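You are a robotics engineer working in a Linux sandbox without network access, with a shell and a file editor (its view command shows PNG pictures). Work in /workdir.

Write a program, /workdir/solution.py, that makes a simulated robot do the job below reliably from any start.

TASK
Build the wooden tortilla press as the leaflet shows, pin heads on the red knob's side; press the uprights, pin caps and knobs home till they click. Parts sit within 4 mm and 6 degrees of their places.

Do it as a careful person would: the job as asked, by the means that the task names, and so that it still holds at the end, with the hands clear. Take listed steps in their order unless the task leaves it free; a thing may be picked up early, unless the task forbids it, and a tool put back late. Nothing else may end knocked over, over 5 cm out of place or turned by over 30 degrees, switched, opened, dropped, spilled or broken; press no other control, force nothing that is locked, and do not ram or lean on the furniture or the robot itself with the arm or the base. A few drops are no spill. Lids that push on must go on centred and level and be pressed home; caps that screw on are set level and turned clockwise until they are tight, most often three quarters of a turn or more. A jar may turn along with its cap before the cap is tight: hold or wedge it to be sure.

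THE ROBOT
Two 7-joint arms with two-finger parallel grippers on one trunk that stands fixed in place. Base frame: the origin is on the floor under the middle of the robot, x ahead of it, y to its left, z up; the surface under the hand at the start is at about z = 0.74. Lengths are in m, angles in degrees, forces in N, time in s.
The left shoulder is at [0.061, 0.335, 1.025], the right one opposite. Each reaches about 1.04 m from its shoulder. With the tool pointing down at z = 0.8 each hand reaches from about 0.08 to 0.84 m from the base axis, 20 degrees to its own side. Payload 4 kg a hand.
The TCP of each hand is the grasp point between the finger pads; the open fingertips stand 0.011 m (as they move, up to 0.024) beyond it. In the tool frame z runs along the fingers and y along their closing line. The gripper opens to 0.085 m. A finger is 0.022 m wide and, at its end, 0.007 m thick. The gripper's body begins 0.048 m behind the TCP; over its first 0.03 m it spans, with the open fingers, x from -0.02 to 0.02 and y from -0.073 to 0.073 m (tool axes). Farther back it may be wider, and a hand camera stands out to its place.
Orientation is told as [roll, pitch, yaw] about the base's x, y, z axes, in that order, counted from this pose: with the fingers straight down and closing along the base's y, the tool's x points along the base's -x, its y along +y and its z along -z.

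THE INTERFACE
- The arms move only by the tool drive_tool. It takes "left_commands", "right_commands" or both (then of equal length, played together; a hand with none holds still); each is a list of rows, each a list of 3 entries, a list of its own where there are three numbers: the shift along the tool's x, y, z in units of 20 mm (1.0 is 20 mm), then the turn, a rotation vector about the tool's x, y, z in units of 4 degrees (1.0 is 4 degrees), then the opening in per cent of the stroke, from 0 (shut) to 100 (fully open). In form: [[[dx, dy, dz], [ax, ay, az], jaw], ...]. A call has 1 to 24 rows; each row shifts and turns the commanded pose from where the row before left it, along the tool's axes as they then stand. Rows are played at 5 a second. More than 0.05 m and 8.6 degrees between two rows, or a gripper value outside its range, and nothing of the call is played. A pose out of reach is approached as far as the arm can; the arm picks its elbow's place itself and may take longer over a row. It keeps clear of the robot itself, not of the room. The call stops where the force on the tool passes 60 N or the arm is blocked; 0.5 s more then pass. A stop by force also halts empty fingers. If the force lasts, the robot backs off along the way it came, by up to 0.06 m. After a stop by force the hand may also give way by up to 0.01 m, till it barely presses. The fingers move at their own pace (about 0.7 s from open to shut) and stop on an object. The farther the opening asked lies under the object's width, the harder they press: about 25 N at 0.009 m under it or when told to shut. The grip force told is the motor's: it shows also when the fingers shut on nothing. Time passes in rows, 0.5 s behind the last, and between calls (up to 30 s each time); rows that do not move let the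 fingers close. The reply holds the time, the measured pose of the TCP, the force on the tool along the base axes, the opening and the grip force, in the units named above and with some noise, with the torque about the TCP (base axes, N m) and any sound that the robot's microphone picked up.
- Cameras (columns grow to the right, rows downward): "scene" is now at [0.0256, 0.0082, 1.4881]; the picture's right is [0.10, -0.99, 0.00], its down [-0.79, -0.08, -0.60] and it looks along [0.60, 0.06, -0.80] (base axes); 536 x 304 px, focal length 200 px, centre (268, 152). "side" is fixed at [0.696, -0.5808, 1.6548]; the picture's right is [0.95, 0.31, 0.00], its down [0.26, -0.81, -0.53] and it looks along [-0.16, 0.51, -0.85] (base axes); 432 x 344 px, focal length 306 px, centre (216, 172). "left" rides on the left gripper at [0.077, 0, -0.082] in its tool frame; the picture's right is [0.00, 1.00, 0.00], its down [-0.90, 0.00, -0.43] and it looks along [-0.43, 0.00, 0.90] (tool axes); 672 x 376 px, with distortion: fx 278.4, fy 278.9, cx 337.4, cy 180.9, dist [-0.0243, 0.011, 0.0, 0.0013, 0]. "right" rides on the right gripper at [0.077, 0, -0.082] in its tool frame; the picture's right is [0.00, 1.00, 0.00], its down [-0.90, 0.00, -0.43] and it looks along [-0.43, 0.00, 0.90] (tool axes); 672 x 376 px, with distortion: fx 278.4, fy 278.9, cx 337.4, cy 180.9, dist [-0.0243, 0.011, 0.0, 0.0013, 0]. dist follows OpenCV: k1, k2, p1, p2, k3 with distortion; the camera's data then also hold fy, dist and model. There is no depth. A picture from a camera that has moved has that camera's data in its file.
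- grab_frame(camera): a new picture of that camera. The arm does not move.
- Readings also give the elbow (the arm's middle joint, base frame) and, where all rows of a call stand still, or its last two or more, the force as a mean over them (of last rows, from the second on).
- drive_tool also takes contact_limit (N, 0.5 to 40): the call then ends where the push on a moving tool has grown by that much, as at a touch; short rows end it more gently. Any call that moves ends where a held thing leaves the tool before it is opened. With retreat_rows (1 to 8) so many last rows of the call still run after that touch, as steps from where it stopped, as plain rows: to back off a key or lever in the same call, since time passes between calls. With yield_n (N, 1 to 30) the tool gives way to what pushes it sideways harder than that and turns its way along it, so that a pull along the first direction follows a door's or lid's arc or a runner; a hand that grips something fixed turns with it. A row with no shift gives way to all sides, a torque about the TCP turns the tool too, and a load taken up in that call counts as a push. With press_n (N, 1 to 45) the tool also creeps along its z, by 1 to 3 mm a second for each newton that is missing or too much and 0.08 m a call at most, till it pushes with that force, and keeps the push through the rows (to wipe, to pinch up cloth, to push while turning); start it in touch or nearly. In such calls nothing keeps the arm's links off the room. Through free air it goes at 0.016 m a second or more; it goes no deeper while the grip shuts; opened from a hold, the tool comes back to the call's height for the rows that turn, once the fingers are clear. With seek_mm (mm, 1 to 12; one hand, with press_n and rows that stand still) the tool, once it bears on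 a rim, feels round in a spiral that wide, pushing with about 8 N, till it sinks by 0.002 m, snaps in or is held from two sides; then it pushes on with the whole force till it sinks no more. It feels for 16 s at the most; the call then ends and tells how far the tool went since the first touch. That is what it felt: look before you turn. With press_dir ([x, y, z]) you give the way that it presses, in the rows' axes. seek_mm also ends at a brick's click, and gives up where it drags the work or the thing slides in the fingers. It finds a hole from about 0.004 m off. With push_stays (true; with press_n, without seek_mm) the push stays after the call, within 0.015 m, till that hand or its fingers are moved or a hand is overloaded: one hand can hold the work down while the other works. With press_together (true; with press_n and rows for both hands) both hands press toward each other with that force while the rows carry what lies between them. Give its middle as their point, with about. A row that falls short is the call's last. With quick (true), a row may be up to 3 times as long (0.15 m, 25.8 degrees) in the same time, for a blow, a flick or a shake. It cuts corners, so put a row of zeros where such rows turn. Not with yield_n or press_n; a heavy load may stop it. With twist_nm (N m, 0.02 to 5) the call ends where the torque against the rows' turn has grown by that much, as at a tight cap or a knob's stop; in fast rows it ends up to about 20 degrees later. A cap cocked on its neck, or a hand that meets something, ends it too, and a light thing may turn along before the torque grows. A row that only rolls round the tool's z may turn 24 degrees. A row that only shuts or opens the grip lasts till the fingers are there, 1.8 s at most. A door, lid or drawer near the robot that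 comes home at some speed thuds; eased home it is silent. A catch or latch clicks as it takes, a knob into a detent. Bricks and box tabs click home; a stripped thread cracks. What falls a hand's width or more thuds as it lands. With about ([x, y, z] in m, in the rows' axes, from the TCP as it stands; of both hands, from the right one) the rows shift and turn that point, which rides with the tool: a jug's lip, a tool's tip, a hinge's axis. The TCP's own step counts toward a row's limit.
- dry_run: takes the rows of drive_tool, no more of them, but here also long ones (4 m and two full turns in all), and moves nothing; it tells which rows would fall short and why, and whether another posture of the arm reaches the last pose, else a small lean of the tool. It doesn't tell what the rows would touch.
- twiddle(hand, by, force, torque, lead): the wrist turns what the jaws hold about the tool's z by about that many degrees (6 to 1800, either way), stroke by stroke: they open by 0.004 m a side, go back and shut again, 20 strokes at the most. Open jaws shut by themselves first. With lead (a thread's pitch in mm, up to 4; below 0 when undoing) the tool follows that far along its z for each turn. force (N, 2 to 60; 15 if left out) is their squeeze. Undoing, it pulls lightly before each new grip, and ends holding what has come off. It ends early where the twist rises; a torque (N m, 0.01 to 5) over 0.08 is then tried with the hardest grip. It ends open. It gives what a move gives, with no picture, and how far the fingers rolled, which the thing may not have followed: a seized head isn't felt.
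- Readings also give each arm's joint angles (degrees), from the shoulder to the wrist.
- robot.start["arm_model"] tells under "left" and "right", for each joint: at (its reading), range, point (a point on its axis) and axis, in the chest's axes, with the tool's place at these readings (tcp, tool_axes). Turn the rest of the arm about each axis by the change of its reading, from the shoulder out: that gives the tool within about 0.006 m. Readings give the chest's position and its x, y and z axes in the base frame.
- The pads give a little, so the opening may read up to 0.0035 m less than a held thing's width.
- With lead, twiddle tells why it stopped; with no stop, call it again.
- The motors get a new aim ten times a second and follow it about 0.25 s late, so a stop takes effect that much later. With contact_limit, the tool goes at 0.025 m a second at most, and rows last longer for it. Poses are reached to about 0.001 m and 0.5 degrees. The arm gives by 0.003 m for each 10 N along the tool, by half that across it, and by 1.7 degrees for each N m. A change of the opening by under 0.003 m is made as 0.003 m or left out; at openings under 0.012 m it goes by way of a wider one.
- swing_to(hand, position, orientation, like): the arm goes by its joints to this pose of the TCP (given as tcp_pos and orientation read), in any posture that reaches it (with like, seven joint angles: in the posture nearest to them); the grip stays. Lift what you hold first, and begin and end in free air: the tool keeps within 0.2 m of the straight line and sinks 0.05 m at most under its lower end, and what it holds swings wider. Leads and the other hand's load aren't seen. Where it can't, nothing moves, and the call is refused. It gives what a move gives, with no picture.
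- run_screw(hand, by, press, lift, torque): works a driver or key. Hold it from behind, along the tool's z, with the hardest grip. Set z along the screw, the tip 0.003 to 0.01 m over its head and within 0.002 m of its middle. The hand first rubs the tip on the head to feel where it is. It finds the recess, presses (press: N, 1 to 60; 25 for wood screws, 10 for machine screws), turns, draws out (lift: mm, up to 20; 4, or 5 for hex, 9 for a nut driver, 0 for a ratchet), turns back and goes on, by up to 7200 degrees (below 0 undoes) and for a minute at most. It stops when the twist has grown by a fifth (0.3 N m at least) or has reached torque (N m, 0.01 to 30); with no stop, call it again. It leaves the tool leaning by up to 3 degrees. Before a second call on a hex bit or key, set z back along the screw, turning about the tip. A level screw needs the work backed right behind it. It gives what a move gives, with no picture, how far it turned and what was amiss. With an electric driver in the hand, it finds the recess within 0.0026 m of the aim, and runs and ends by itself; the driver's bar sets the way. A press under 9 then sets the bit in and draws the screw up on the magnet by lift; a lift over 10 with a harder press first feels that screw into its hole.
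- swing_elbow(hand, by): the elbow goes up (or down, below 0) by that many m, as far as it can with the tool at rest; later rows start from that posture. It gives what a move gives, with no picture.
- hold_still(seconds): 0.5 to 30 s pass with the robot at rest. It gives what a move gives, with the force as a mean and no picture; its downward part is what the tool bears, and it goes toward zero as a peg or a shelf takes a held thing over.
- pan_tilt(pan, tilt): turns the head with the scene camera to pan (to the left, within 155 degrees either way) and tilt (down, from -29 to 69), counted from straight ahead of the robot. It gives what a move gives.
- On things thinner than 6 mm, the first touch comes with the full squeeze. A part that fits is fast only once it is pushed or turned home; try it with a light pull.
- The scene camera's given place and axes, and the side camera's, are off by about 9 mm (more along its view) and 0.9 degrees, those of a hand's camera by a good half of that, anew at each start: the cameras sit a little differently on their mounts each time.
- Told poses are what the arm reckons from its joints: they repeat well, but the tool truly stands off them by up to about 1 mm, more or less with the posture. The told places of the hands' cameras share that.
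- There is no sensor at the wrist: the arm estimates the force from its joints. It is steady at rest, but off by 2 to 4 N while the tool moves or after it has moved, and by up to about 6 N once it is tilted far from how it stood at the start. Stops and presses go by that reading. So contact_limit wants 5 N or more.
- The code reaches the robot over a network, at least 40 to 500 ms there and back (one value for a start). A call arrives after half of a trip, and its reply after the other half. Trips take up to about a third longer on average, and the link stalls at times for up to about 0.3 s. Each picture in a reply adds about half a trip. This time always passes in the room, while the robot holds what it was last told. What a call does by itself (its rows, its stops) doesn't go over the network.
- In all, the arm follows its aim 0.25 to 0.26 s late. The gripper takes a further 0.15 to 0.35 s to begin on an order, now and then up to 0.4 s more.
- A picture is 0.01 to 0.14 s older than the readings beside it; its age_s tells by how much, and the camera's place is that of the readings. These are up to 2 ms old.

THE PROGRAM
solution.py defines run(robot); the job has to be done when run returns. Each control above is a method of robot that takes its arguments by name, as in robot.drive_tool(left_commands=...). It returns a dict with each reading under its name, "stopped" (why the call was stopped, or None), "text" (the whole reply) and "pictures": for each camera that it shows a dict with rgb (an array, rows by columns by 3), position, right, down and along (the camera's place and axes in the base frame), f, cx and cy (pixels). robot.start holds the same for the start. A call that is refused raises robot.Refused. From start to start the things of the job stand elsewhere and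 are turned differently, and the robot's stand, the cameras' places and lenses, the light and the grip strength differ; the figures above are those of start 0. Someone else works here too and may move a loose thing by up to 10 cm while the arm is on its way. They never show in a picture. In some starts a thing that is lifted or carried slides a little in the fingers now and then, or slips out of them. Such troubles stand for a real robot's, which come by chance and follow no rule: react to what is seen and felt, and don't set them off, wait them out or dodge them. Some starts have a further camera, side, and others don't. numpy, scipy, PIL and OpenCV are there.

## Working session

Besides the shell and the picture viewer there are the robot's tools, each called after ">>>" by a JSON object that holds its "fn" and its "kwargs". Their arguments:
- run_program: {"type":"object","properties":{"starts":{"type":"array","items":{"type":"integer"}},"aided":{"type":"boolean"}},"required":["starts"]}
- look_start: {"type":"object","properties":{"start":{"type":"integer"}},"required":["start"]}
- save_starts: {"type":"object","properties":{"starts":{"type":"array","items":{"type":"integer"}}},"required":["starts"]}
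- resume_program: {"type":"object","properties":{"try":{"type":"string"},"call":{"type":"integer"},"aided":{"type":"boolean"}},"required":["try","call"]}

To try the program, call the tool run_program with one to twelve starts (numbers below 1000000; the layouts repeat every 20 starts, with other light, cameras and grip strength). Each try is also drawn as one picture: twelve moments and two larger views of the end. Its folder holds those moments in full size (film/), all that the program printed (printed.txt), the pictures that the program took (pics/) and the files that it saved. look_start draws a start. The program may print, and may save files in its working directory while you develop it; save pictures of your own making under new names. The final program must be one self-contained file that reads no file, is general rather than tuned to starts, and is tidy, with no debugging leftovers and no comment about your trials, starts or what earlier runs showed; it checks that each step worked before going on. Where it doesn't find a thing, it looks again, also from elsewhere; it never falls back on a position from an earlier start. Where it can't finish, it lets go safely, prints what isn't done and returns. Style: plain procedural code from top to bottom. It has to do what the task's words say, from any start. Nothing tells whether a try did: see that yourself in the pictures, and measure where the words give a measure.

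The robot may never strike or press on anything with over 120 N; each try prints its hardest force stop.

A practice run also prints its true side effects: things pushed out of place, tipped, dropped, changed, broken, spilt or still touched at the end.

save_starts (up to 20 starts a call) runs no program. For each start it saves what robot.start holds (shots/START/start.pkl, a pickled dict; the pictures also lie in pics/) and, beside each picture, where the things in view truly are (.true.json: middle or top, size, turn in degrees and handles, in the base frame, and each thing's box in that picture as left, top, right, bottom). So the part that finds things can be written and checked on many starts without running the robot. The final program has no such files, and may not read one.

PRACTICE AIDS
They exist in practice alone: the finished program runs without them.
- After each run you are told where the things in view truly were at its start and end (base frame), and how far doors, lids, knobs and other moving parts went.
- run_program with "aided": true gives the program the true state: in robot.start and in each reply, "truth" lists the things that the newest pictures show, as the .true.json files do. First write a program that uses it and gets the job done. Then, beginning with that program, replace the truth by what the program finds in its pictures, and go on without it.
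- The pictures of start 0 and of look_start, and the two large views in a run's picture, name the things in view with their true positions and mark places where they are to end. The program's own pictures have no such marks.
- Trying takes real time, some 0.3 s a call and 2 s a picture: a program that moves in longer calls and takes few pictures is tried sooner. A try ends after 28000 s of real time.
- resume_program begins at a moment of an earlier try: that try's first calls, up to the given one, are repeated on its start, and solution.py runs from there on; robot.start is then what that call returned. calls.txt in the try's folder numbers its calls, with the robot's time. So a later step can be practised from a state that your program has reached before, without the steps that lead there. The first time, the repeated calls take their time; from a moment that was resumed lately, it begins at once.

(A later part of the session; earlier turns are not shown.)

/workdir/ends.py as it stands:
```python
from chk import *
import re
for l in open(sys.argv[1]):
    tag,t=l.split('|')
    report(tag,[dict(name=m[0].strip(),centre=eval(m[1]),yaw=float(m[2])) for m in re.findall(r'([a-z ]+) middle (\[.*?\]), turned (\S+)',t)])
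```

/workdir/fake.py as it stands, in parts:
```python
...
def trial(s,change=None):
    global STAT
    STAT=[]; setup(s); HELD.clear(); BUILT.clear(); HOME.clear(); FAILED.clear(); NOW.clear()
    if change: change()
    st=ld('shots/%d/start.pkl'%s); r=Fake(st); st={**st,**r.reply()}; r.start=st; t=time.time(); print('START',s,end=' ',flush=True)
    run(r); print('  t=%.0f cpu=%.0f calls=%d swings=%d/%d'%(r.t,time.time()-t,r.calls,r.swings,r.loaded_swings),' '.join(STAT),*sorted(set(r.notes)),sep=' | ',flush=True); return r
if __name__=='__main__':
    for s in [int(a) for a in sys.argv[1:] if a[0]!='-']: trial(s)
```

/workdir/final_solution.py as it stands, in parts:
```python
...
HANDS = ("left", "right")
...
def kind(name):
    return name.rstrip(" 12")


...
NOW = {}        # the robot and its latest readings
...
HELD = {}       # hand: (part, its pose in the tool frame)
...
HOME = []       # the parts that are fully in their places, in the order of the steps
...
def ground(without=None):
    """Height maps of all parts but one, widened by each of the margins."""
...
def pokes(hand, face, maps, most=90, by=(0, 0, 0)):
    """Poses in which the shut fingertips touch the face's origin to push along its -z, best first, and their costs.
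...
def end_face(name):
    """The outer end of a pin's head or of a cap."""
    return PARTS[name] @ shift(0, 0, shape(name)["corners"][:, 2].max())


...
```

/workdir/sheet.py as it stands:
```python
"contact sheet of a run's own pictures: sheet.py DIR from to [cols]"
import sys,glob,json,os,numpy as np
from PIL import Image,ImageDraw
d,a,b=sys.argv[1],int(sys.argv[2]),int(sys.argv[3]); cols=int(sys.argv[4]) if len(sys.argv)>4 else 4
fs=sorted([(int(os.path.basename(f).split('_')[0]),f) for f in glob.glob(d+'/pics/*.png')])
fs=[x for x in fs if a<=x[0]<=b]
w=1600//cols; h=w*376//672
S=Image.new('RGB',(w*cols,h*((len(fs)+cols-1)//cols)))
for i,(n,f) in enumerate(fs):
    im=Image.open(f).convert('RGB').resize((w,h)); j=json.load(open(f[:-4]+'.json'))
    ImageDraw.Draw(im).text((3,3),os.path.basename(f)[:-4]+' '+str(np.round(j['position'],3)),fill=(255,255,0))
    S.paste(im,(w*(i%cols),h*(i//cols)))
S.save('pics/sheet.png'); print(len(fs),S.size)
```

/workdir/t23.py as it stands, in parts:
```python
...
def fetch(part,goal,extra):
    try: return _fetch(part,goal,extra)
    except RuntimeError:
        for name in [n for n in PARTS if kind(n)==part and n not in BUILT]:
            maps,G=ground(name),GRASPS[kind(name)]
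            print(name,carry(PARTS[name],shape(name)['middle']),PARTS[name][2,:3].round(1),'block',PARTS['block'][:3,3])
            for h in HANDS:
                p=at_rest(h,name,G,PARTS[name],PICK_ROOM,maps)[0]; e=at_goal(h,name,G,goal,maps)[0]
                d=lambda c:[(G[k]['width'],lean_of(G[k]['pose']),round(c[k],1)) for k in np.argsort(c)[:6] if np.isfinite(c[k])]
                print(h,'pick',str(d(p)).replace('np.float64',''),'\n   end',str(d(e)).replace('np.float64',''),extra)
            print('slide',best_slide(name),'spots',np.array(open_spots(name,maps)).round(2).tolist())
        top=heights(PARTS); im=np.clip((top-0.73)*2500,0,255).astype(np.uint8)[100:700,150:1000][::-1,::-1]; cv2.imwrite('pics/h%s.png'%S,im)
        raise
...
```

```bash
cd /workdir; cat > ends043.txt <<'E'
122|tortilla press base middle [0.603, -0.065, 0.756], turned -94.0 degrees; long pin middle [0.713, -0.075, 0.792], turned 176.0 degrees; short pin middle [0.494, -0.058, 0.831], turned 176.0 degrees; press plate middle [0.624, -0.067, 0.795], turned -94.0 degrees; press lever middle [0.613, -0.067, 0.838], turned -94.0 degrees; hinge cheek middle [0.71, -0.108, 0.782], turned -94.0 degrees; hinge cheek middle [0.716, -0.04, 0.782], turned -95.0 degrees; lever post middle [0.492, -0.079, 0.802], turned -94.0 degrees; lever post middle [0.495, -0.035, 0.802], turned 85.0 degrees; pin cap middle [0.497, -0.017, 0.831], turned -4.0 degrees; pin cap middle [0.718, -0.022, 0.792], turned 178.0 degrees; small red knob middle [0.542, -0.119, 0.807], turned -79.0 degrees; large green knob middle [0.722, -0.075, 0.863], turned -80.0 degrees
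124|tortilla press base middle [0.555, 0.026, 0.756], turned -112.0 degrees; long pin middle [0.657, -0.016, 0.791], turned 158.0 degrees; press plate middle [0.574, 0.019, 0.795], turned -112.0 degrees; pin cap middle [0.677, 0.034, 0.791], turned 158.0 degrees
125|tortilla press base middle [0.524, -0.002, 0.756], turned -95.0 degrees; long pin middle [0.633, -0.014, 0.791], turned -5.0 degrees; short pin middle [0.414, 0.007, 0.831], turned -6.0 degrees; press plate middle [0.544, -0.002, 0.795], turned -96.0 degrees; press lever middle [0.533, -0.002, 0.838], turned -95.0 degrees; hinge cheek middle [0.63, -0.046, 0.782], turned -96.0 degrees; hinge cheek middle [0.636, 0.022, 0.782], turned -95.0 degrees; lever post middle [0.412, -0.014, 0.802], turned -95.0 degrees; lever post middle [0.416, 0.03, 0.802], turned -95.0 degrees; pin cap middle [0.418, 0.048, 0.831], turned -5.0 degrees; pin cap middle [0.638, 0.039, 0.791], turned 175.0 degrees; small red knob middle [0.461, -0.052, 0.807], turned -96.0 degrees; large green knob middle [0.642, -0.012, 0.863], turned -97.0 degrees
126|tortilla press base middle [0.598, 0.072, 0.756], turned 6.0 degrees; long pin middle [0.588, 0.182, 0.792], turned -84.0 degrees; short pin middle [0.611, -0.037, 0.831], turned 96.0 degrees; press plate middle [0.596, 0.093, 0.795], turned 6.0 degrees; press lever middle [0.599, 0.081, 0.838], turned 5.0 degrees; hinge cheek middle [0.62, 0.185, 0.782], turned -174.0 degrees; hinge cheek middle [0.552, 0.178, 0.782], turned -174.0 degrees; lever post middle [0.589, -0.04, 0.802], turned -174.0 degrees; lever post middle [0.632, -0.035, 0.802], turned 7.0 degrees; pin cap middle [0.57, -0.042, 0.831], turned 96.0 degrees; pin cap middle [0.535, 0.176, 0.792], turned -84.0 degrees; small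 red knob middle [0.662, 0.021, 0.807], turned -69.0 degrees; large green knob middle [0.589, 0.19, 0.863], turned -68.0 degrees
127|tortilla press base middle [0.484, 0.014, 0.756], turned -94.0 degrees; long pin middle [0.593, 0.005, 0.791], turned -4.0 degrees; short pin middle [0.374, 0.02, 0.832], turned -25.0 degrees; press plate middle [0.504, 0.012, 0.795], turned -94.0 degrees; press lever middle [0.493, 0.014, 0.838], turned -94.0 degrees; hinge cheek middle [0.591, -0.028, 0.782], turned -94.0 degrees; hinge cheek middle [0.596, 0.04, 0.782], turned -94.0 degrees; lever post middle [0.375, 0.044, 0.802], turned -94.0 degrees; lever post middle [0.372, 0.0, 0.802], turned -94.0 degrees; pin cap middle [0.377, 0.061, 0.831], turned 176.0 degrees; pin cap middle [0.597, 0.058, 0.791], turned 176.0 degrees; small red knob middle [0.422, -0.04, 0.807], turned -94.0 degrees; large green knob middle [0.602, 0.006, 0.863], turned -122.0 degrees
128|tortilla press base middle [0.504, 0.043, 0.756], turned 98.0 degrees; long pin middle [0.395, 0.028, 0.792], turned 8.0 degrees; short pin middle [0.613, 0.06, 0.831], turned 8.0 degrees; press plate middle [0.483, 0.04, 0.795], turned 98.0 degrees; press lever middle [0.496, 0.042, 0.838], turned 98.0 degrees; hinge cheek middle [0.391, 0.061, 0.782], turned -82.0 degrees; hinge cheek middle [0.4, -0.006, 0.782], turned -82.0 degrees; lever post middle [0.61, 0.08, 0.802], turned 98.0 degrees; lever post middle [0.616, 0.036, 0.802], turned -83.0 degrees; pin cap middle [0.402, -0.024, 0.792], turned 8.0 degrees; pin cap middle [0.619, 0.019, 0.831], turned -172.0 degrees; small red knob middle [0.553, 0.109, 0.807], turned -86.0 degrees; large green knob middle [0.388, 0.028, 0.863], turned -131.0 degrees
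129|tortilla press base middle [0.437, 0.153, 0.756], turned -74.0 degrees; long pin middle [0.543, 0.182, 0.792], turned 16.0 degrees; short pin middle [0.332, 0.12, 0.831], turned -163.0 degrees; press plate middle [0.457, 0.16, 0.795], turned -74.0 degrees; press lever middle [0.446, 0.155, 0.838], turned -74.0 degrees; hinge cheek middle [0.552, 0.152, 0.782], turned -74.0 degrees; hinge cheek middle [0.533, 0.217, 0.782], turned 106.0 degrees; lever post middle [0.325, 0.143, 0.802], turned 107.0 degrees; lever post middle [0.338, 0.101, 0.802], turned 106.0 degrees; pin cap middle [0.32, 0.16, 0.831], turned -164.0 degrees; pin cap middle [0.529, 0.234, 0.792], turned -164.0 degrees; small red knob middle [0.398, 0.083, 0.807], turned -137.0 degrees; large green knob middle [0.551, 0.186, 0.863], turned -121.0 degrees
130|tortilla press base middle [0.537, 0.021, 0.756], turned -90.0 degrees; long pin middle [0.647, 0.02, 0.791], turned -180.0 degrees; short pin middle [0.427, 0.019, 0.831], turned 2.0 degrees; press plate middle [0.558, 0.021, 0.795], turned -90.0 degrees; press lever middle [0.546, 0.019, 0.838], turned -90.0 degrees; hinge cheek middle [0.647, -0.012, 0.782], turned -90.0 degrees; hinge cheek middle [0.647, 0.056, 0.782], turned -90.0 degrees; lever post middle [0.427, -0.001, 0.802], turned -90.0 degrees; lever post middle [0.427, 0.043, 0.802], turned -90.0 degrees; pin cap middle [0.427, 0.06, 0.832], turned 0.0 degrees; pin cap middle [0.647, 0.073, 0.792], turned -180.0 degrees; small red knob middle [0.479, -0.037, 0.807], turned -104.0 degrees; large green knob middle [0.655, 0.018, 0.863], turned -106.0 degrees
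131|tortilla press base middle [0.428, 0.11, 0.756], turned -91.0 degrees; long pin middle [0.538, 0.106, 0.792], turned -2.0 degrees; short pin middle [0.318, 0.11, 0.832], turned 180.0 degrees; press plate middle [0.449, 0.11, 0.795], turned -92.0 degrees; press lever middle [0.437, 0.11, 0.838], turned -91.0 degrees; hinge cheek middle [0.538, 0.141, 0.782], turned -91.0 degrees; hinge cheek middle [0.537, 0.073, 0.782], turned -91.0 degrees; lever post middle [0.317, 0.09, 0.802], turned -91.0 degrees; lever post middle [0.318, 0.134, 0.802], turned 89.0 degrees; pin cap middle [0.319, 0.151, 0.832], turned 179.0 degrees; pin cap middle [0.539, 0.159, 0.792], turned 179.0 degrees; small red knob middle [0.369, 0.055, 0.807], turned -91.0 degrees; large green knob middle [0.547, 0.108, 0.863], turned -137.0 degrees
132|tortilla press base middle [0.533, 0.131, 0.756], turned -92.0 degrees; long pin middle [0.643, 0.126, 0.792], turned 179.0 degrees; short pin middle [0.423, 0.133, 0.831], turned 178.0 degrees; press plate middle [0.553, 0.13, 0.795], turned -91.0 degrees; press lever middle [0.542, 0.13, 0.838], turned -92.0 degrees; hinge cheek middle [0.643, 0.162, 0.782], turned -91.0 degrees; hinge cheek middle [0.642, 0.094, 0.782], turned -92.0 degrees; lever post middle [0.422, 0.112, 0.802], turned -91.0 degrees; lever post middle [0.423, 0.156, 0.802], turned -92.0 degrees; pin cap middle [0.644, 0.18, 0.791], turned 179.0 degrees; pin cap middle [0.424, 0.174, 0.832], turned -2.0 degrees; small red knob middle [0.474, 0.074, 0.807], turned -107.0 degrees; large green knob middle [0.651, 0.126, 0.863], turned -62.0 degrees
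133|tortilla press base middle [0.48, -0.012, 0.756], turned -88.0 degrees; long pin middle [0.591, -0.01, 0.792], turned -179.0 degrees; short pin middle [0.371, -0.016, 0.832], turned 2.0 degrees; press plate middle [0.501, -0.01, 0.795], turned -89.0 degrees; press lever middle [0.49, -0.012, 0.838], turned -88.0 degrees; hinge cheek middle [0.589, 0.025, 0.782], turned -88.0 degrees; hinge cheek middle [0.591, -0.043, 0.782], turned -88.0 degrees; lever post middle [0.37, 0.007, 0.802], turned 92.0 degrees; lever post middle [0.371, -0.037, 0.802], turned 92.0 degrees; pin cap middle [0.369, 0.025, 0.832], turned 2.0 degrees; pin cap middle [0.589, 0.043, 0.792], turned -178.0 degrees; small red knob middle [0.425, -0.07, 0.807], turned -89.0 degrees; large green knob middle [0.599, -0.009, 0.863], turned -102.0 degrees
134|tortilla press base middle [0.458, -0.084, 0.756], turned -106.0 degrees; long pin middle [0.564, -0.115, 0.792], turned -15.0 degrees; short pin middle [0.352, -0.056, 0.832], turned 160.0 degrees; press plate middle [0.478, -0.09, 0.795], turned -105.0 degrees; press lever middle [0.467, -0.087, 0.838], turned -105.0 degrees; hinge cheek middle [0.554, -0.147, 0.782], turned -106.0 degrees; hinge cheek middle [0.573, -0.081, 0.782], turned -106.0 degrees; lever post middle [0.346, -0.076, 0.802], turned -105.0 degrees; lever post middle [0.358, -0.034, 0.802], turned -106.0 degrees; pin cap middle [0.363, -0.016, 0.831], turned -16.0 degrees; pin cap middle [0.578, -0.063, 0.791], turned 165.0 degrees; small red knob middle [0.387, -0.125, 0.807], turned -75.0 degrees; large green knob middle [0.573, -0.115, 0.863], turned -105.0 degrees
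E
python3 ends.py ends043.txt | sed 's/array//g' | cut -c1-170
cat > t3.py <<'E'
import sys
src=open('fake.py').read().replace("if __name__=='__main__':","if 0:")
exec(src)
_sq=squeeze; CNT=[0]
def squeeze(hand,inward):
    r=_sq(hand,inward)
    if HELD: NOW['clicked']=False; return True
    return r
def comes_out(*a): return False
_pe=push_end
def push_end(name,job,hands=HANDS):
    if kind(name)=='cap' or not HELD and job['part']==name and name in HOME:
        STAT.append('[%s %s]'%(name[:4],[round(min(pokes(h,end_face(name),ground())[1],default=np.inf),1) for h in HANDS]))
    h=_pe(name,job,hands); STAT.append(h[0]+'>'); return h
for s in map(int,sys.argv[1:]): trial(s)
E
(python3 t3.py 4 0 1 2 > o1.txt 2>&1 & python3 t3.py 6 9 17 19 > o2.txt 2>&1; wait); cat o1.txt o2.txt | grep -v drag | sed 's/np.float64//g' | cut -c1-420; ls runs/043_start124/pics | grep png | sort -n | tr '\n' ' ' | cut -c400-1500
```

```text
122 12 parts; worst [(2.2, 'green knob', ([1.7, 1.4, 0.1])), (2.1, 'lever', ([ 1.3,  1.6, -0. ])), (2.0, 'cap', ([-1.5,  0.9, -1. ]))]
124 3 parts; worst [(2.3, 'cap', ([-2.1,  0.1, -1. ])), (1.1, 'long pin', ([ 0.2,  0.3, -1. ])), (0.8, 'plate', ([-0.6, -0.3, -0.5]))]
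125 12 parts; worst [(2.2, 'long pin', ([ 2. , -0.4, -1. ])), (2.2, 'red knob', ([-1.7, -0.9,  1.1])), (1.9, 'plate', ([-1.7, -0.6, -0.5]))]
126 12 parts; worst [(3.4, 'green knob', ([3.4, 0.3, 0.1])), (2.0, 'lever', ([ 1.9,  0.3, -0. ])), (1.7, 'red knob', ([1.3, 0.1, 1.1]))]
127 12 parts; worst [(1.7, 'red knob', ([ 1.2, -0.6,  1.1])), (1.5, 'long pin', ([ 0.9, -0.6, -1. ])), (1.3, 'cap', ([-0.8, -0.3, -1. ]))]
128 12 parts; worst [(1.9, 'red knob', ([ 1.5, -0.2,  1.1])), (1.7, 'green knob', ([ 1.3, -1. ,  0.1])), (1.6, 'short pin', ([ 1.2, -0.3, -1. ]))]
129 12 parts; worst [(2.5, 'short pin', ([ 2.3, -0. , -1. ])), (1.7, 'cap', ([-1.5,  0.8,  0. ])), (1.5, 'plate', ([-1.2,  0.7, -0.5]))]
130 12 parts; worst [(3.0, 'green knob', ([ 3. , -0. ,  0.1])), (2.1, 'lever', ([ 2. ,  0.5, -0. ])), (1.8, 'short pin', ([ 1.5, -0. , -1. ]))]
131 12 parts; worst [(1.6, 'long pin', ([1.6, 0.1, 0. ])), (1.6, 'red knob', ([-1. , -0.5,  1.1])), (1.4, 'short pin', ([ 1.4,  0. , -0. ]))]
132 12 parts; worst [(2.4, 'red knob', ([2. , 0.5, 1.1])), (2.2, 'cap', ([-1.8, -0.8, -1. ])), (1.7, 'short pin', ([ 1.3, -0. , -1. ]))]
133 12 parts; worst [(1.9, 'cap', ([-1.9,  0.4, -0. ])), (1.7, 'long pin', ([1.4, 1. , 0. ])), (1.6, 'green knob', ([1.2, 1. , 0.1]))]
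134 12 parts; worst [(2.5, 'cap', ([-2.3, -0.4, -1. ])), (2.3, 'red knob', ([2. , 0.6, 1.1])), (2.2, 'green knob', ([-1.9,  1.1,  0.1]))]
START 4 The press is built.
  t=708 cpu=57 calls=402 swings=5/1 | lba:0.2 lch:0.5 rch:2.9L rch:0.8 lpl:0.5 rlo:1.6 r> lca:4.1 r> [long [(1.3), (1.2)]] r> [cap  [(1.2), (1.3)]] l> rre:0.3 rpo:0.3 rpo:3.0L lpo:0.9 lle:0.8 lsh:1.3 l> lca:2.8 r> [shor [(1.2), (1.2)]] r> [cap  [(1.3), (1.4)]] l> rgr:0.3
The press is built.
  t=693 cpu=27 calls=396 swings=5/0 | lba:0.2 rch:1.0 lch:1.5 lpl:0.4 rlo:1.6 r> lca:3.1 r> [long [(1.3), (1.2)]] r> [cap  [(1.4), (1.3)]] l> rre:0.3 rpo:0.3 DRAG rpo:1.9L rpo:0.6 rle:1.0 rsh:1.1 r> lca:2.8 r> [shor [(1.3), (1.0)]] r> [cap  [(1.3), (1.3)]] l> rgr:0.2 | refused
The press is built.
  t=774 cpu=32 calls=437 swings=3/0 | lba:0.1 lch:3.7L lch:0.8 DRAG rch:4.4L lch:1.0 lpl:0.6 llo:1.8 l> rca:3.1 l> [long [(1.1), (1.4)]] l> [cap  [(1.3), (1.4)]] r> lre:0.4 DRAG rpo:0.9 DRAG lpo:2.6 lle:0.5 lsh:1.2 l> rca:2.7 l> [shor [(1.0), (1.4)]] l> [cap  [(1.3), (1.2)]] r> lgr:0.2 | refused
The press is built.
  t=810 cpu=32 calls=462 swings=6/0 | lba:0.2 DRAG rch:2.5L rch:1.1 DRAG rch:3.4L rch:1.2 lpl:0.7 rlo:2.0 r> lca:3.8 r> [long [(1.5), (1.1)]] r> [cap  [(1.3), (1.3)]] l> rre:0.2 rpo:2.5L rpo:0.7 DRAG rpo:2.4L rpo:0.8 lle:0.5 rsh:1.3 r> lca:2.9 r> [shor [(1.4), (1.2)]] r> [cap  [(1.2), (1.3)]] l> rgr:0.3 | refused
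START 6 The press is built.
  t=747 cpu=46 calls=426 swings=2/0 | lba:0.1 rch:3.0 rch:3.1L rch:0.8 lpl:0.5 llo:2.7L llo:1.3 l> rca:3.4 l> [long [(1.1), (2.0)]] l> [cap  [(1.3), (1.3)]] r> lre:0.1 rpo:0.5 rpo:5.8L lpo:2.1 lle:0.9 lsh:2.6L lsh:1.2 l> rca:2.9 l> [shor [(1.2), (1.4)]] l> [cap  [(1.2), (1.3)]] r> rgr:0.2 | refused
The press is built.
  t=675 cpu=42 calls=402 swings=1/0 | DRAG lch:2.0 DRAG rch:2.3L rch:1.0 lpl:0.7 rlo:1.5 r> lca:2.8 r> [long [(1.2), (1.0)]] r> [cap  [(1.3), (1.3)]] l> rre:0.2 rpo:0.2 rpo:2.6L rpo:0.7 rle:0.5 rsh:1.2 r> lca:2.9 r> [shor [(1.3), (1.1)]] r> [cap  [(1.4), (1.4)]] l> rgr:0.2
The press is built.
  t=693 cpu=24 calls=397 swings=2/0 | lba:0.1 lch:2.7L lch:0.8 lch:1.2 lpl:0.5 llo:1.4 l> rca:3.1 l> [long [(1.1), (1.4)]] l> [cap  [(1.3), (1.3)]] r> lre:0.3 lpo:0.6 DRAG rpo:2.2 lle:0.9 lsh:1.2 l> rca:2.8 l> [shor [(1.0), (1.8)]] l> [cap  [(1.3), (1.2)]] r> lgr:0.2
The press is built.
  t=751 cpu=32 calls=421 swings=6/0 | lba:0.2 rch:3.2L rch:0.7 DRAG rch:0.9 lpl:0.9 rlo:1.6 r> rca:3.5 l> [long [(1.2), (1.3)]] l> [cap  [(1.3), (1.2)]] r> lre:0.2 rpo:1.8 rpo:3.2L lpo:1.3 lle:0.5 lsh:1.2 l> rca:2.6 l> [shor [(1.0), (1.3)]] l> [cap  [(1.4), (1.2)]] r> rgr:0.3 | refused
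ng 188_right.png 193_right.png 199_right.png 211_right.png 215_right.png 223_right.png 231_right.png 236_left.png 245_right.png 251_right.png 260_left.png 272_left.png 276_left.png 283_right.png 295_left.png 300_left.png 305_left.png 313_right.png 323_right.png 327_right.png 336_right.png 341_right.png 344_right.png 347_right.png 350_right.png 357_right.png 362_right.png 372_right.png 381_left.png 392_left.png 398_left.png 403_right.png 411_left.png 420_left.png 433_left.png 437_left.png 441_left.png 450_right.png 454_right.png 458_right.png 466_right.png 470_right.png 474_right.png 478_right.png 486_left.png 493_left.png 497_left.png 501_left.png 506_left.png 518_left.png 523_left.png 535_left.png 540_left.png 544_left.png 551_right.png 555_right.png 559_right.png 567_left.png 572_left.png 576_left.png 580_left.png 585_left.png 597_left.png 602_left.png 606_left.png 613_right.png 617_right.png 621_right.png 629_left.png 633_left.png 638_left.png 642_left.png 647_left.png 659_left.png 663_left.png 667_left.png 677_right.png 681_right.png 685_right.png 693_left.png 697_left.png 701_lef
```

View /workdir/runs/043_start127/film.png

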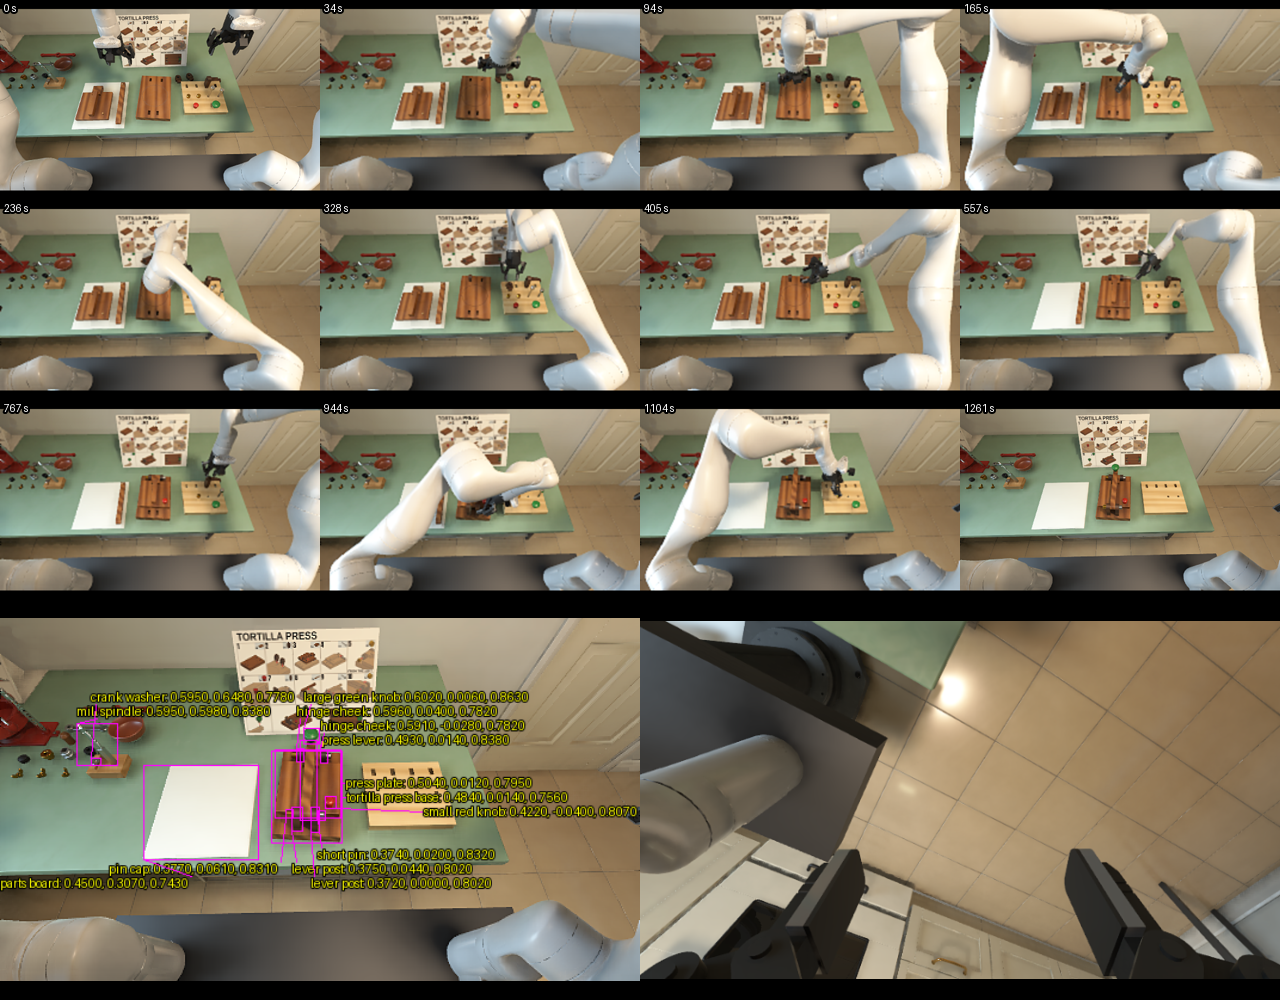

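```bash
cd /workdir; python3 sheet.py runs/043_start124 372 535 5; grep -n "^def go(" -A48 p4_arm.py; grep -n "^def crowding" -A22 p4_arm.py; grep -n "^def ground" -A14 p4_arm.py
```

```text
25 (1600, 895)
438:def go(hand, poses, maps=None):
439-    """Takes the tool over everything to the first pose, in a posture that also reaches the others."""
440-    maps, cloud, work = maps or ground(load(hand)), burden(hand), chain(list(poses), 0.02)
441-    for may_swing in (True, False):
442-        check_hold(hand)
443-        paths = [flight(hand, tool(hand), work[0], long_way, maps, cloud) for long_way in (False, True)]
444-        options = sorted(((path_cost(hand, joints(hand), path, work), path) for path in paths if path), key=lambda o: o[0])
445-        best = options[0][0] if options else np.inf
446-        if may_swing and best > 0.9 and swing(hand, work, maps, cloud, best):
447-            continue
448-        for cost, path in options:
449-            if np.isfinite(cost) and passes_dry_run(hand, path + work):
450-                drive(hand, path, rest=1)
451-                check_hold(hand)
452-                distance, angle = apart(tool(hand), work[0])
453-                return distance < 0.008 and angle < 3
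454-        if not (may_swing and np.isfinite(best) and swing(hand, work, maps, cloud, np.inf)):
455-            break
456-    return False
457-
458-
459-def park(hand):
460-    """Takes the hand to its own side: an empty one clear of the table, a full one low over it."""
461-    side = ARM[hand]["side"]
462-    places = np.array([(0.26, 0.56 * side, TABLE["z"] + 0.31)])
463-    if hand in HELD:
464-        places = box((0.5, 0.58), PARTS["base"][1, 3] + side * np.array([0.28, 0.33]), TABLE["z"] + np.arange(0.07, 0.25, 0.04))
465-    if np.linalg.norm(tool(hand)[:3, 3] - places, axis=1).min() > 0.03:
466-        poses = np.array([frame(at=place) @ turn(EZ, yaw) @ frame(TOOL_DOWN) for place in places for yaw in range(0, 360, 30)])
467-        go_to_best(hand, poses, 5 * poses[:, 2, 3])
468-
469-
470-def go_to_best(hand, poses, costs):
471-    """Goes to one of the poses: a cheap one that suits the arm and isn't far from how it stands."""
472-    maps = ground(load(hand))
473-    angles, prices = postures(hand, poses)
474-    prices = prices + 0.12 * np.abs(angles - joints(hand)).sum(-1)
475-    costs = costs + prices.min(1)
476-    order = np.array([k for k in np.argsort(costs)[:1500] if np.isfinite(costs[k])], int)
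477-    order = order[headroom(maps[-1], poses[order], burden(hand)) > 0.015]
478-    elbows = forward(hand, angles[order, prices[order].argmin(1)])[3][:, 3] if len(order) else np.zeros((0, 3))
479-    order = order[arms_apart(limb(poses[order], elbows), resting_limb(OTHER[hand])) > 0.03]
480-    tried = []
481-    for pose in poses[order]:
482-        if len(tried) < 9 and all(apart(pose, other)[1] > 20 + 8 * len(tried) for other in tried):
483-            tried.append(pose)
484-            if go(hand, [pose], maps):
485-                return True
486-    return False
223:def crowding(maps, poses, opening):
224-    """A cost for a hand that comes near to things; infinite where it would touch them."""
225-    fingers, body = hand_cloud(opening)
226-    total = np.zeros(len(poses))
227-    for cloud, levels, prices in ((body, maps[1:], (1.0, 0.35, 0.0)), (fingers, maps[:3], (0.8, 0.3, 0.0))):
228-        cost, alive = np.full(len(poses), np.inf), np.flatnonzero(np.isfinite(total))
229-        for level, (top, price) in enumerate(zip(levels, prices)):
230-            alive = alive[headroom(top, poses[alive], cloud) > (0.003 + 0.004 * level if cloud is body else 0.0007)]
231-            cost[alive] = price
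232-        total += cost
233-    return total
234-
235-
236-def limb(tool_poses, elbows):
237-    """Balls that cover a hand and its forearm: their middles for each pose, and their radii."""
238-    balls = np.array([[0, 0, 0, 0.03], [0, 0.035, -0.06, 0.042], [0, -0.035, -0.06, 0.042], [0.08, 0, -0.1, 0.027],
239-                      [0.05, 0, -0.156, 0.055]] + [[0, 0, -z, 0.052] for z in np.linspace(0.11, WRIST, 5)])
240-    hand = balls[:, :3] @ tool_poses[:, :3, :3].transpose(0, 2, 1) + tool_poses[:, None, :3, 3]
241-    forearm = hand[:, -1:] + np.linspace(0.2, 1, 5)[:, None] * (elbows[:, None] - hand[:, -1:])
242-    return np.hstack([hand, forearm]), np.append(balls[:, 3], np.full(5, 0.055))
243-
244-
245-def arms_apart(one, other):
176:def ground(without=None):
177-    """Height maps of all parts but one, widened by each of the margins."""
178-    top = heights({name: pose for name, pose in world().items() if name != without})
179-    if "board" in PARTS:
180-        i, j = ((PARTS["board"][:2, 3] + (-0.08, 0.22) - MAP_CORNER) / CELL).astype(int)
181-        top[i:, j:] = np.maximum(top[i:, j:], TABLE["z"] + 0.22)    # other people's things, beside the parts board
182-    maps = []
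183-    for before, margin in zip((0,) + MARGINS, MARGINS):
184-        width = 2 * round((margin - before) / CELL) + 1
185-        top = cv2.dilate(top, cv2.getStructuringElement(cv2.MORPH_ELLIPSE, (width, width)))
186-        maps.append(top)
187-    return maps
188-
189-
190-def hand_cloud(opening):
```

View /workdir/pics/sheet.png

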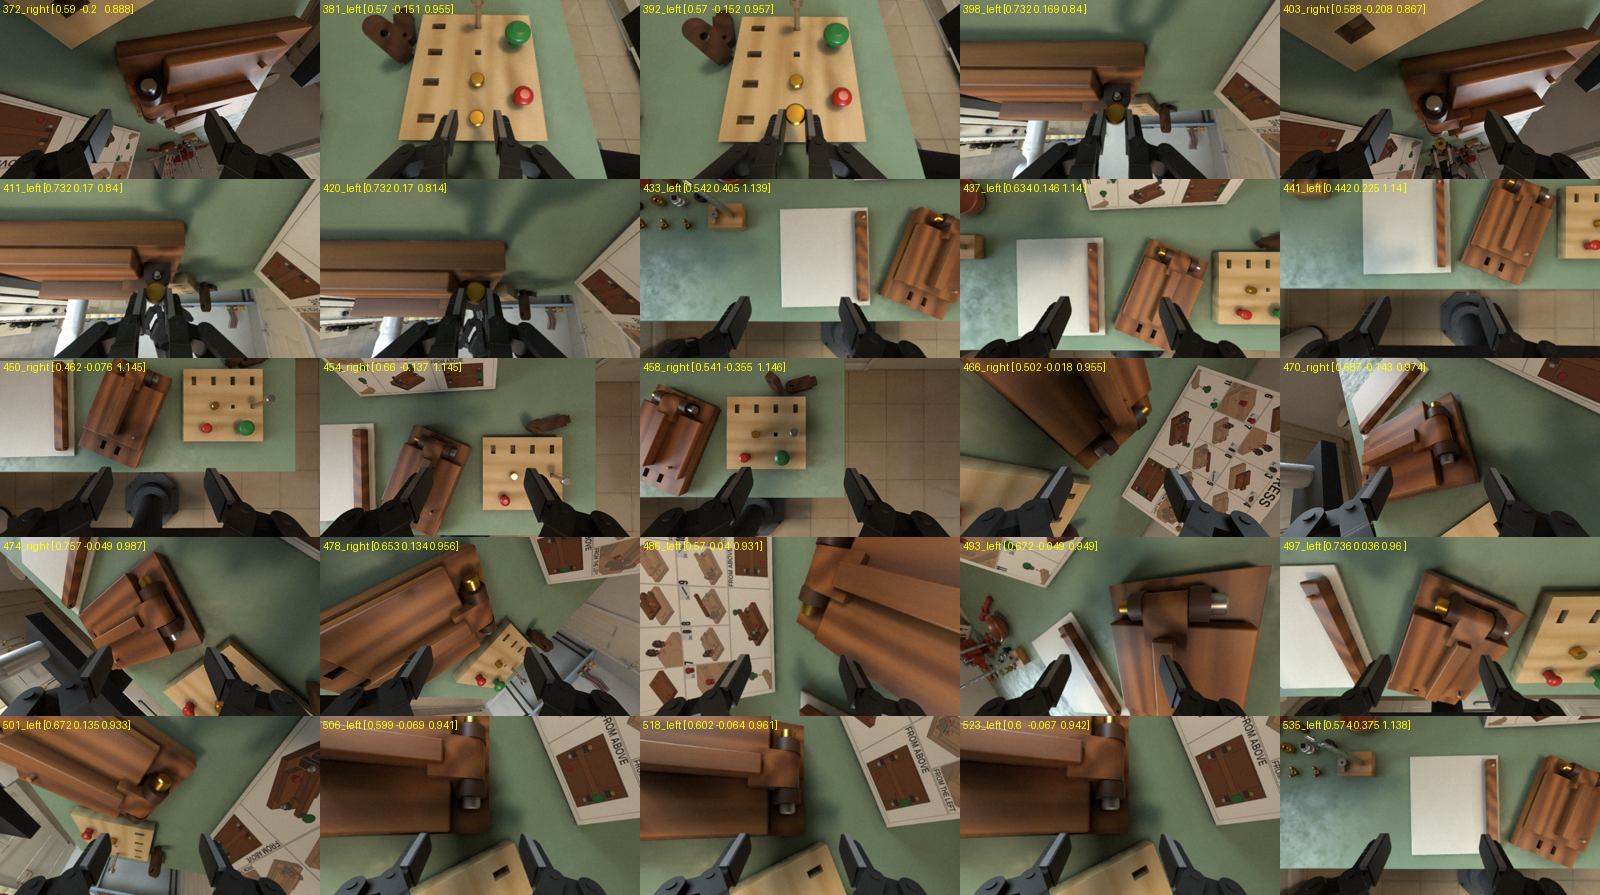

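```bash
cd /workdir; sed -n 245,437p p4_arm.py; awk '$2>690 && $2<830' runs/043_start124/calls.txt | awk '{printf "%s:%d:%s ", $1,$2,substr($4,1,3)}' | fold -w 200
```

```text
def arms_apart(one, other):
    (a, a_radius), (b, b_radius) = one, other
    return (np.linalg.norm(a[:, :, None] - b[:, None], axis=-1) - a_radius[:, None] - b_radius).min((1, 2))


def resting_limb(hand):
    return limb(tool(hand)[None], np.array([NOW[hand + "_elbow"]]))


# ---------------------------------------------------------------- moving

def line(a, b, step=0.04, degrees=8.0):
    """Poses from a (left out) to b."""
    distance, angle = apart(a, b)
    shares = np.linspace(0, 1, int(max(distance / step, angle / degrees)) + 2)[1:]
    about = rotvec(a[:3, :3].T @ b[:3, :3])
    return [frame(a[:3, :3] @ Rotation.from_rotvec(about * s).as_matrix(), a[:3, 3] + (b[:3, 3] - a[:3, 3]) * s) for s in shares]


def chain(poses, step=0.04):
    return [poses[0]] + [pose for a, b in zip(poses, poses[1:]) for pose in line(a, b, step)]


def rows_along(start, path, opening):
    return [[list(a[:3, :3].T @ (b[:3, 3] - a[:3, 3]) / 0.02), list(np.degrees(rotvec(a[:3, :3].T @ b[:3, :3])) / 4), opening]
            for a, b in zip([start] + list(path), path)]


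def jaw(hand):
    return NOW.get(hand + " jaw", 100.0)


def still_rows(hand, count):
    return [[[0, 0, 0], [0, 0, 0], jaw(hand)]] * count


def drive(hand, path, rest=0, **options):
    """Plays the path, and so many still rows behind it; tells whether it ran to its end."""
    rows = rows_along(tool(hand), list(path), jaw(hand)) + still_rows(hand, rest)
    for k in range(0, len(rows), 24):
        if act("drive_tool", **{hand + "_commands": rows[k:k + 24]}, **options)["stopped"]:
            return False
    return True


def slide(hand, goal, step=0.03, **options):
    return drive(hand, line(tool(hand), goal, step), **options)


def settle(hand, goal):
    """Takes up the last millimetre that friction and load leave."""
    for _ in range(3):
        distance, angle = apart(tool(hand), goal)
        if distance < 0.0004 and angle < 0.3:
            break
        slide(hand, goal, rest=2)


def set_jaws(hand, opening):
    NOW[hand + " jaw"] = float(np.clip(opening / STROKE * 100, 0, 100))
    drive(hand, [], rest=3)


def wrist_span(hand, pose):
    return pose[:3, 3] - WRIST * pose[:3, 2] - ARM[hand]["shoulder"]


def within_reach(hand, pose, least, most):
    """The pose, moved level towards or from the shoulder till the wrist is within these distances of it."""
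    out = wrist_span(hand, pose)
    flat = np.linalg.norm(out[:2])
    return moved(pose, out * (1, 1, 0) * (np.clip(flat, *np.sqrt(np.maximum(np.square([least, most]) - out[2] ** 2, (0, 0.1)))) / flat - 1))


def flight(hand, a, b, long_way, maps, cloud):
    """A path from a to b that rises clear of everything, rolling the tool the short or the long way round."""
    lean = np.cross(a[:3, 2], b[:3, 2])
    lean = unit(lean) * np.arctan2(np.linalg.norm(lean), a[:3, 2] @ b[:3, 2])
    roll = rotvec(a[:3, :3].T @ Rotation.from_rotvec(-lean).as_matrix() @ b[:3, :3])[2]
    roll -= long_way * np.copysign(2 * np.pi, roll)
    count = int(max(apart(a, b)[0] / 0.035, np.degrees(np.hypot(roll, np.linalg.norm(lean))) / 7.5)) + 2
    level = [frame(Rotation.from_rotvec(lean * s).as_matrix() @ a[:3, :3] @ turn(EZ, np.degrees(roll) * s)[:3, :3],
                   a[:3, 3] + (b[:3, 3] - a[:3, 3]) * s) for s in np.linspace(0, 1, count)]
    spans = [np.linalg.norm(wrist_span(hand, pose)) for pose in (a, b)]
    for lift in np.arange(0, 0.33, 0.02):
        floor = min(a[2, 3], b[2, 3]) + lift
        raised = [within_reach(hand, moved(p, EZ * max(0, floor - p[2, 3])), min(0.42, *spans), max(0.705, *spans)) for p in level]
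        if headroom(maps[-1], np.array(raised), cloud).min() > 0.022:
            path = [a] + raised[:1] * 2 * bool(lift) + raised[1:] + raised[-1:] * bool(lift) + [b]
            return chain(path, 0.045)[1:]
    return None


def path_cost(hand, angles, path, work):
    """What it costs the arm to play the path, and the work behind it, from these joint angles."""
    poses = np.array(list(path) + list(work))
    track = follow(hand, angles[None], poses[None])[0]
    costs = strain(hand, track)
    if not np.isfinite(costs).all():
        return np.inf
    elbows = forward(hand, track)[3][:, 3]
    room = arms_apart(limb(poses, elbows), resting_limb(OTHER[hand]))
    if room.min() < min(0.012, room[0] - 0.002) or elbows[:, 2].min() < TABLE["z"] + 0.24:
        return np.inf
    singular = np.exp(-(track[len(path):, 5] / 0.25) ** 2).max() + 3 * (track[-1, 5] < 0)
    return costs[len(path):].max() + 0.3 * costs.max() + singular + 0.006 * len(path)


def passes_dry_run(hand, path):
    kept = [path[k] for k in np.unique(np.linspace(0, len(path) - 1, 24).round().astype(int))]
    try:
        reply = NOW["robot"].dry_run(**{hand + "_commands": rows_along(tool(hand), kept, jaw(hand))})
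    except NOW["robot"].Refused:
        return False
    return hand + " hand would fall short" not in reply


def station(hand, pose, yaw):
    """A pose like this one but more upright, high up before the arm's own shoulder, where it can swing freely."""
    excess = np.degrees(np.arccos(np.clip(-pose[2, 2], -1, 1))) - 25
    rotation = (turn(EZ, yaw) @ turn(np.cross(EZ, pose[:3, 2]), max(excess, 0)) @ pose)[:3, :3]
    return frame(rotation, np.array([0.44, 0.30 * ARM[hand]["side"], TABLE["z"] + 0.33]) + 0.17 * rotation[:, 2] * (1, 1, 0))


def entries(hand, work, maps, cloud):
    """Joint angles at a station from which the arm reaches the work, each after its cost; the best first."""
    angles, costs = postures(hand, work[-1][None])
    seeds = angles[0][[k for k in np.argsort(costs[0])[:8] if np.isfinite(costs[0, k])]]
    found = []
    for yaw in STATION_YAWS if len(seeds) else ():
        there = station(hand, work[0], yaw)
        back = flight(hand, work[0], there, False, maps, cloud)
        if back and sum(entry[0] < 0.6 for entry in found) < 4:
            starts = follow(hand, seeds, np.array([work[::-1] + back] * len(seeds)))[:, -1]
            found += [(path_cost(hand, start, back[::-1], work), start) for start in starts]
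    return sorted(found, key=lambda entry: entry[0])


def way_out(hand, maps, cloud):
    """A path to a station, or else just high enough to swing from there; None if there is neither."""
    here = tool(hand)
    ends = [station(hand, here, yaw) for yaw in STATION_YAWS]
    ends += [within_reach(hand, frame(end[:3, :3], np.append(here[:2, 3], ends[0][2, 3])), 0.42, 0.68) for end in ends + [here]]
    paths = (flight(hand, here, end, False, maps, cloud) for end in ends)
    return next((path for path in paths if path and np.isfinite(path_cost(hand, joints(hand), path[:-1], path[-1:]))), None)


def loosen(hand, maps, cloud):
    """Takes an arm that is caught near the ends of its joints a short way to where it is freer and higher."""
    here, most = tool(hand), np.array([0.12, 0.12, 0.15, 0.6, 0.6, 0.6])
    twists = most * np.random.default_rng(0).uniform((-1, -1, -0.3, -1, -1, -1), 1, (500, 6)) * np.linspace(0.3, 1, 500)[:, None]
    paths = np.array([[twisted(here, share * twist, here[:3, 3]) for share in np.linspace(0.1, 1, 10)] for twist in twists])
    tracks = follow(hand, np.tile(joints(hand), (len(paths), 1)), paths)
    costs = strain(hand, tracks[:, -1]) - 3 * twists[:, 2] + paths[:, -1, 2, 2]
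    costs[(leeway(hand, tracks) < np.minimum(leeway(hand, joints(hand)), 2) - 0.5).any((1, 2))] = np.inf
    for k in np.argsort(costs)[:np.isfinite(costs).sum()]:
        room = arms_apart(limb(paths[k], forward(hand, tracks[k])[3][:, 3]), resting_limb(OTHER[hand]))
        clear = headroom(maps[1], np.array([here, *paths[k]]), cloud)
        if room.min() > min(0.012, room[0] - 0.002) and clear.min() > min(0.01, clear[0] - 0.001):
            return drive(hand, paths[k], rest=1)
    return False


def swing_to(hand, angles):
    rotation, place = forward(hand, angles[None])[:2]
    try:
        act("swing_to", hand=hand, position=list(place[0]), like=list(np.degrees(angles)),
            orientation=list(Rotation.from_matrix(rotation[0] @ TOOL_DOWN).as_euler("xyz", degrees=True)))
    except NOW["robot"].Refused:
        return False
    return True


def swing(hand, work, maps, cloud, to_beat):
    """Changes the arm's posture at its station for one that suits the work, if that costs less than to_beat.
    Where the robot finds no way, other postures are tried, and then a way through the middle."""
    better = [angles for cost, angles in entries(hand, work, maps, cloud) if cost + 0.7 < to_beat]
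    if not better:
        return False
    away = way_out(hand, maps, cloud)
    for _ in range(2):
        if away is None and loosen(hand, maps, cloud):
            away = way_out(hand, maps, cloud)
    if away is None or not drive(hand, away):
        return False
    if not any(swing_to(hand, angles) for angles in better[:4]):
        halfway, costs = postures(hand, station(hand, frame(TOOL_DOWN), 0)[None] @ [turn(EZ, yaw) for yaw in range(0, 360, 30)])
        nearest = (costs + np.abs(halfway - (joints(hand) + better[0]) / 2).sum(-1)).argmin()
        if swing_to(hand, halfway.reshape(-1, 7)[nearest]):
            any(swing_to(hand, angles) for angles in better[:8])
    return True


403:695:dri 404:696:dri 405:697:dri 406:698:gra 407:698:dry 408:701:dri 409:702:dri 410:702:gra 411:703:dry 412:705:dri 413:706:dri 414:707:gra 415:713:dri 416:715:dri 417:720:swi 418:720:dry 419:723:
dri 420:724:dri 421:725:gra 422:725:dry 423:729:dri 424:730:dri 425:731:gra 426:731:dry 427:734:dri 428:735:dri 429:735:gra 430:735:dry 431:738:dri 432:739:dri 433:739:gra 434:743:dry 435:748:dri 436:
750:dri 437:750:dry 438:756:dri 439:758:dri 440:759:dri 441:759:gra 442:763:dri 443:775:swi 444:775:dry 445:779:dri 446:780:dri 447:780:gra 448:781:dry 449:784:dri 450:785:dri 451:785:gra 452:786:dry 
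453:790:dri 454:791:dri 455:791:gra 456:794:dry 457:798:dri 458:799:dri 459:800:dri 460:800:gra 461:803:dri 462:804:dri 463:805:dri 464:807:dri 465:808:dri 466:810:dri 467:812:dri 468:813:dri 469:816:
dri 470:817:dri 471:817:gra 472:818:dry 473:820:dri 474:821:dri 475:822:dri 476:822:gra 477:825:dri 478:826:dri 479:828:dri 480:829:dri 
```

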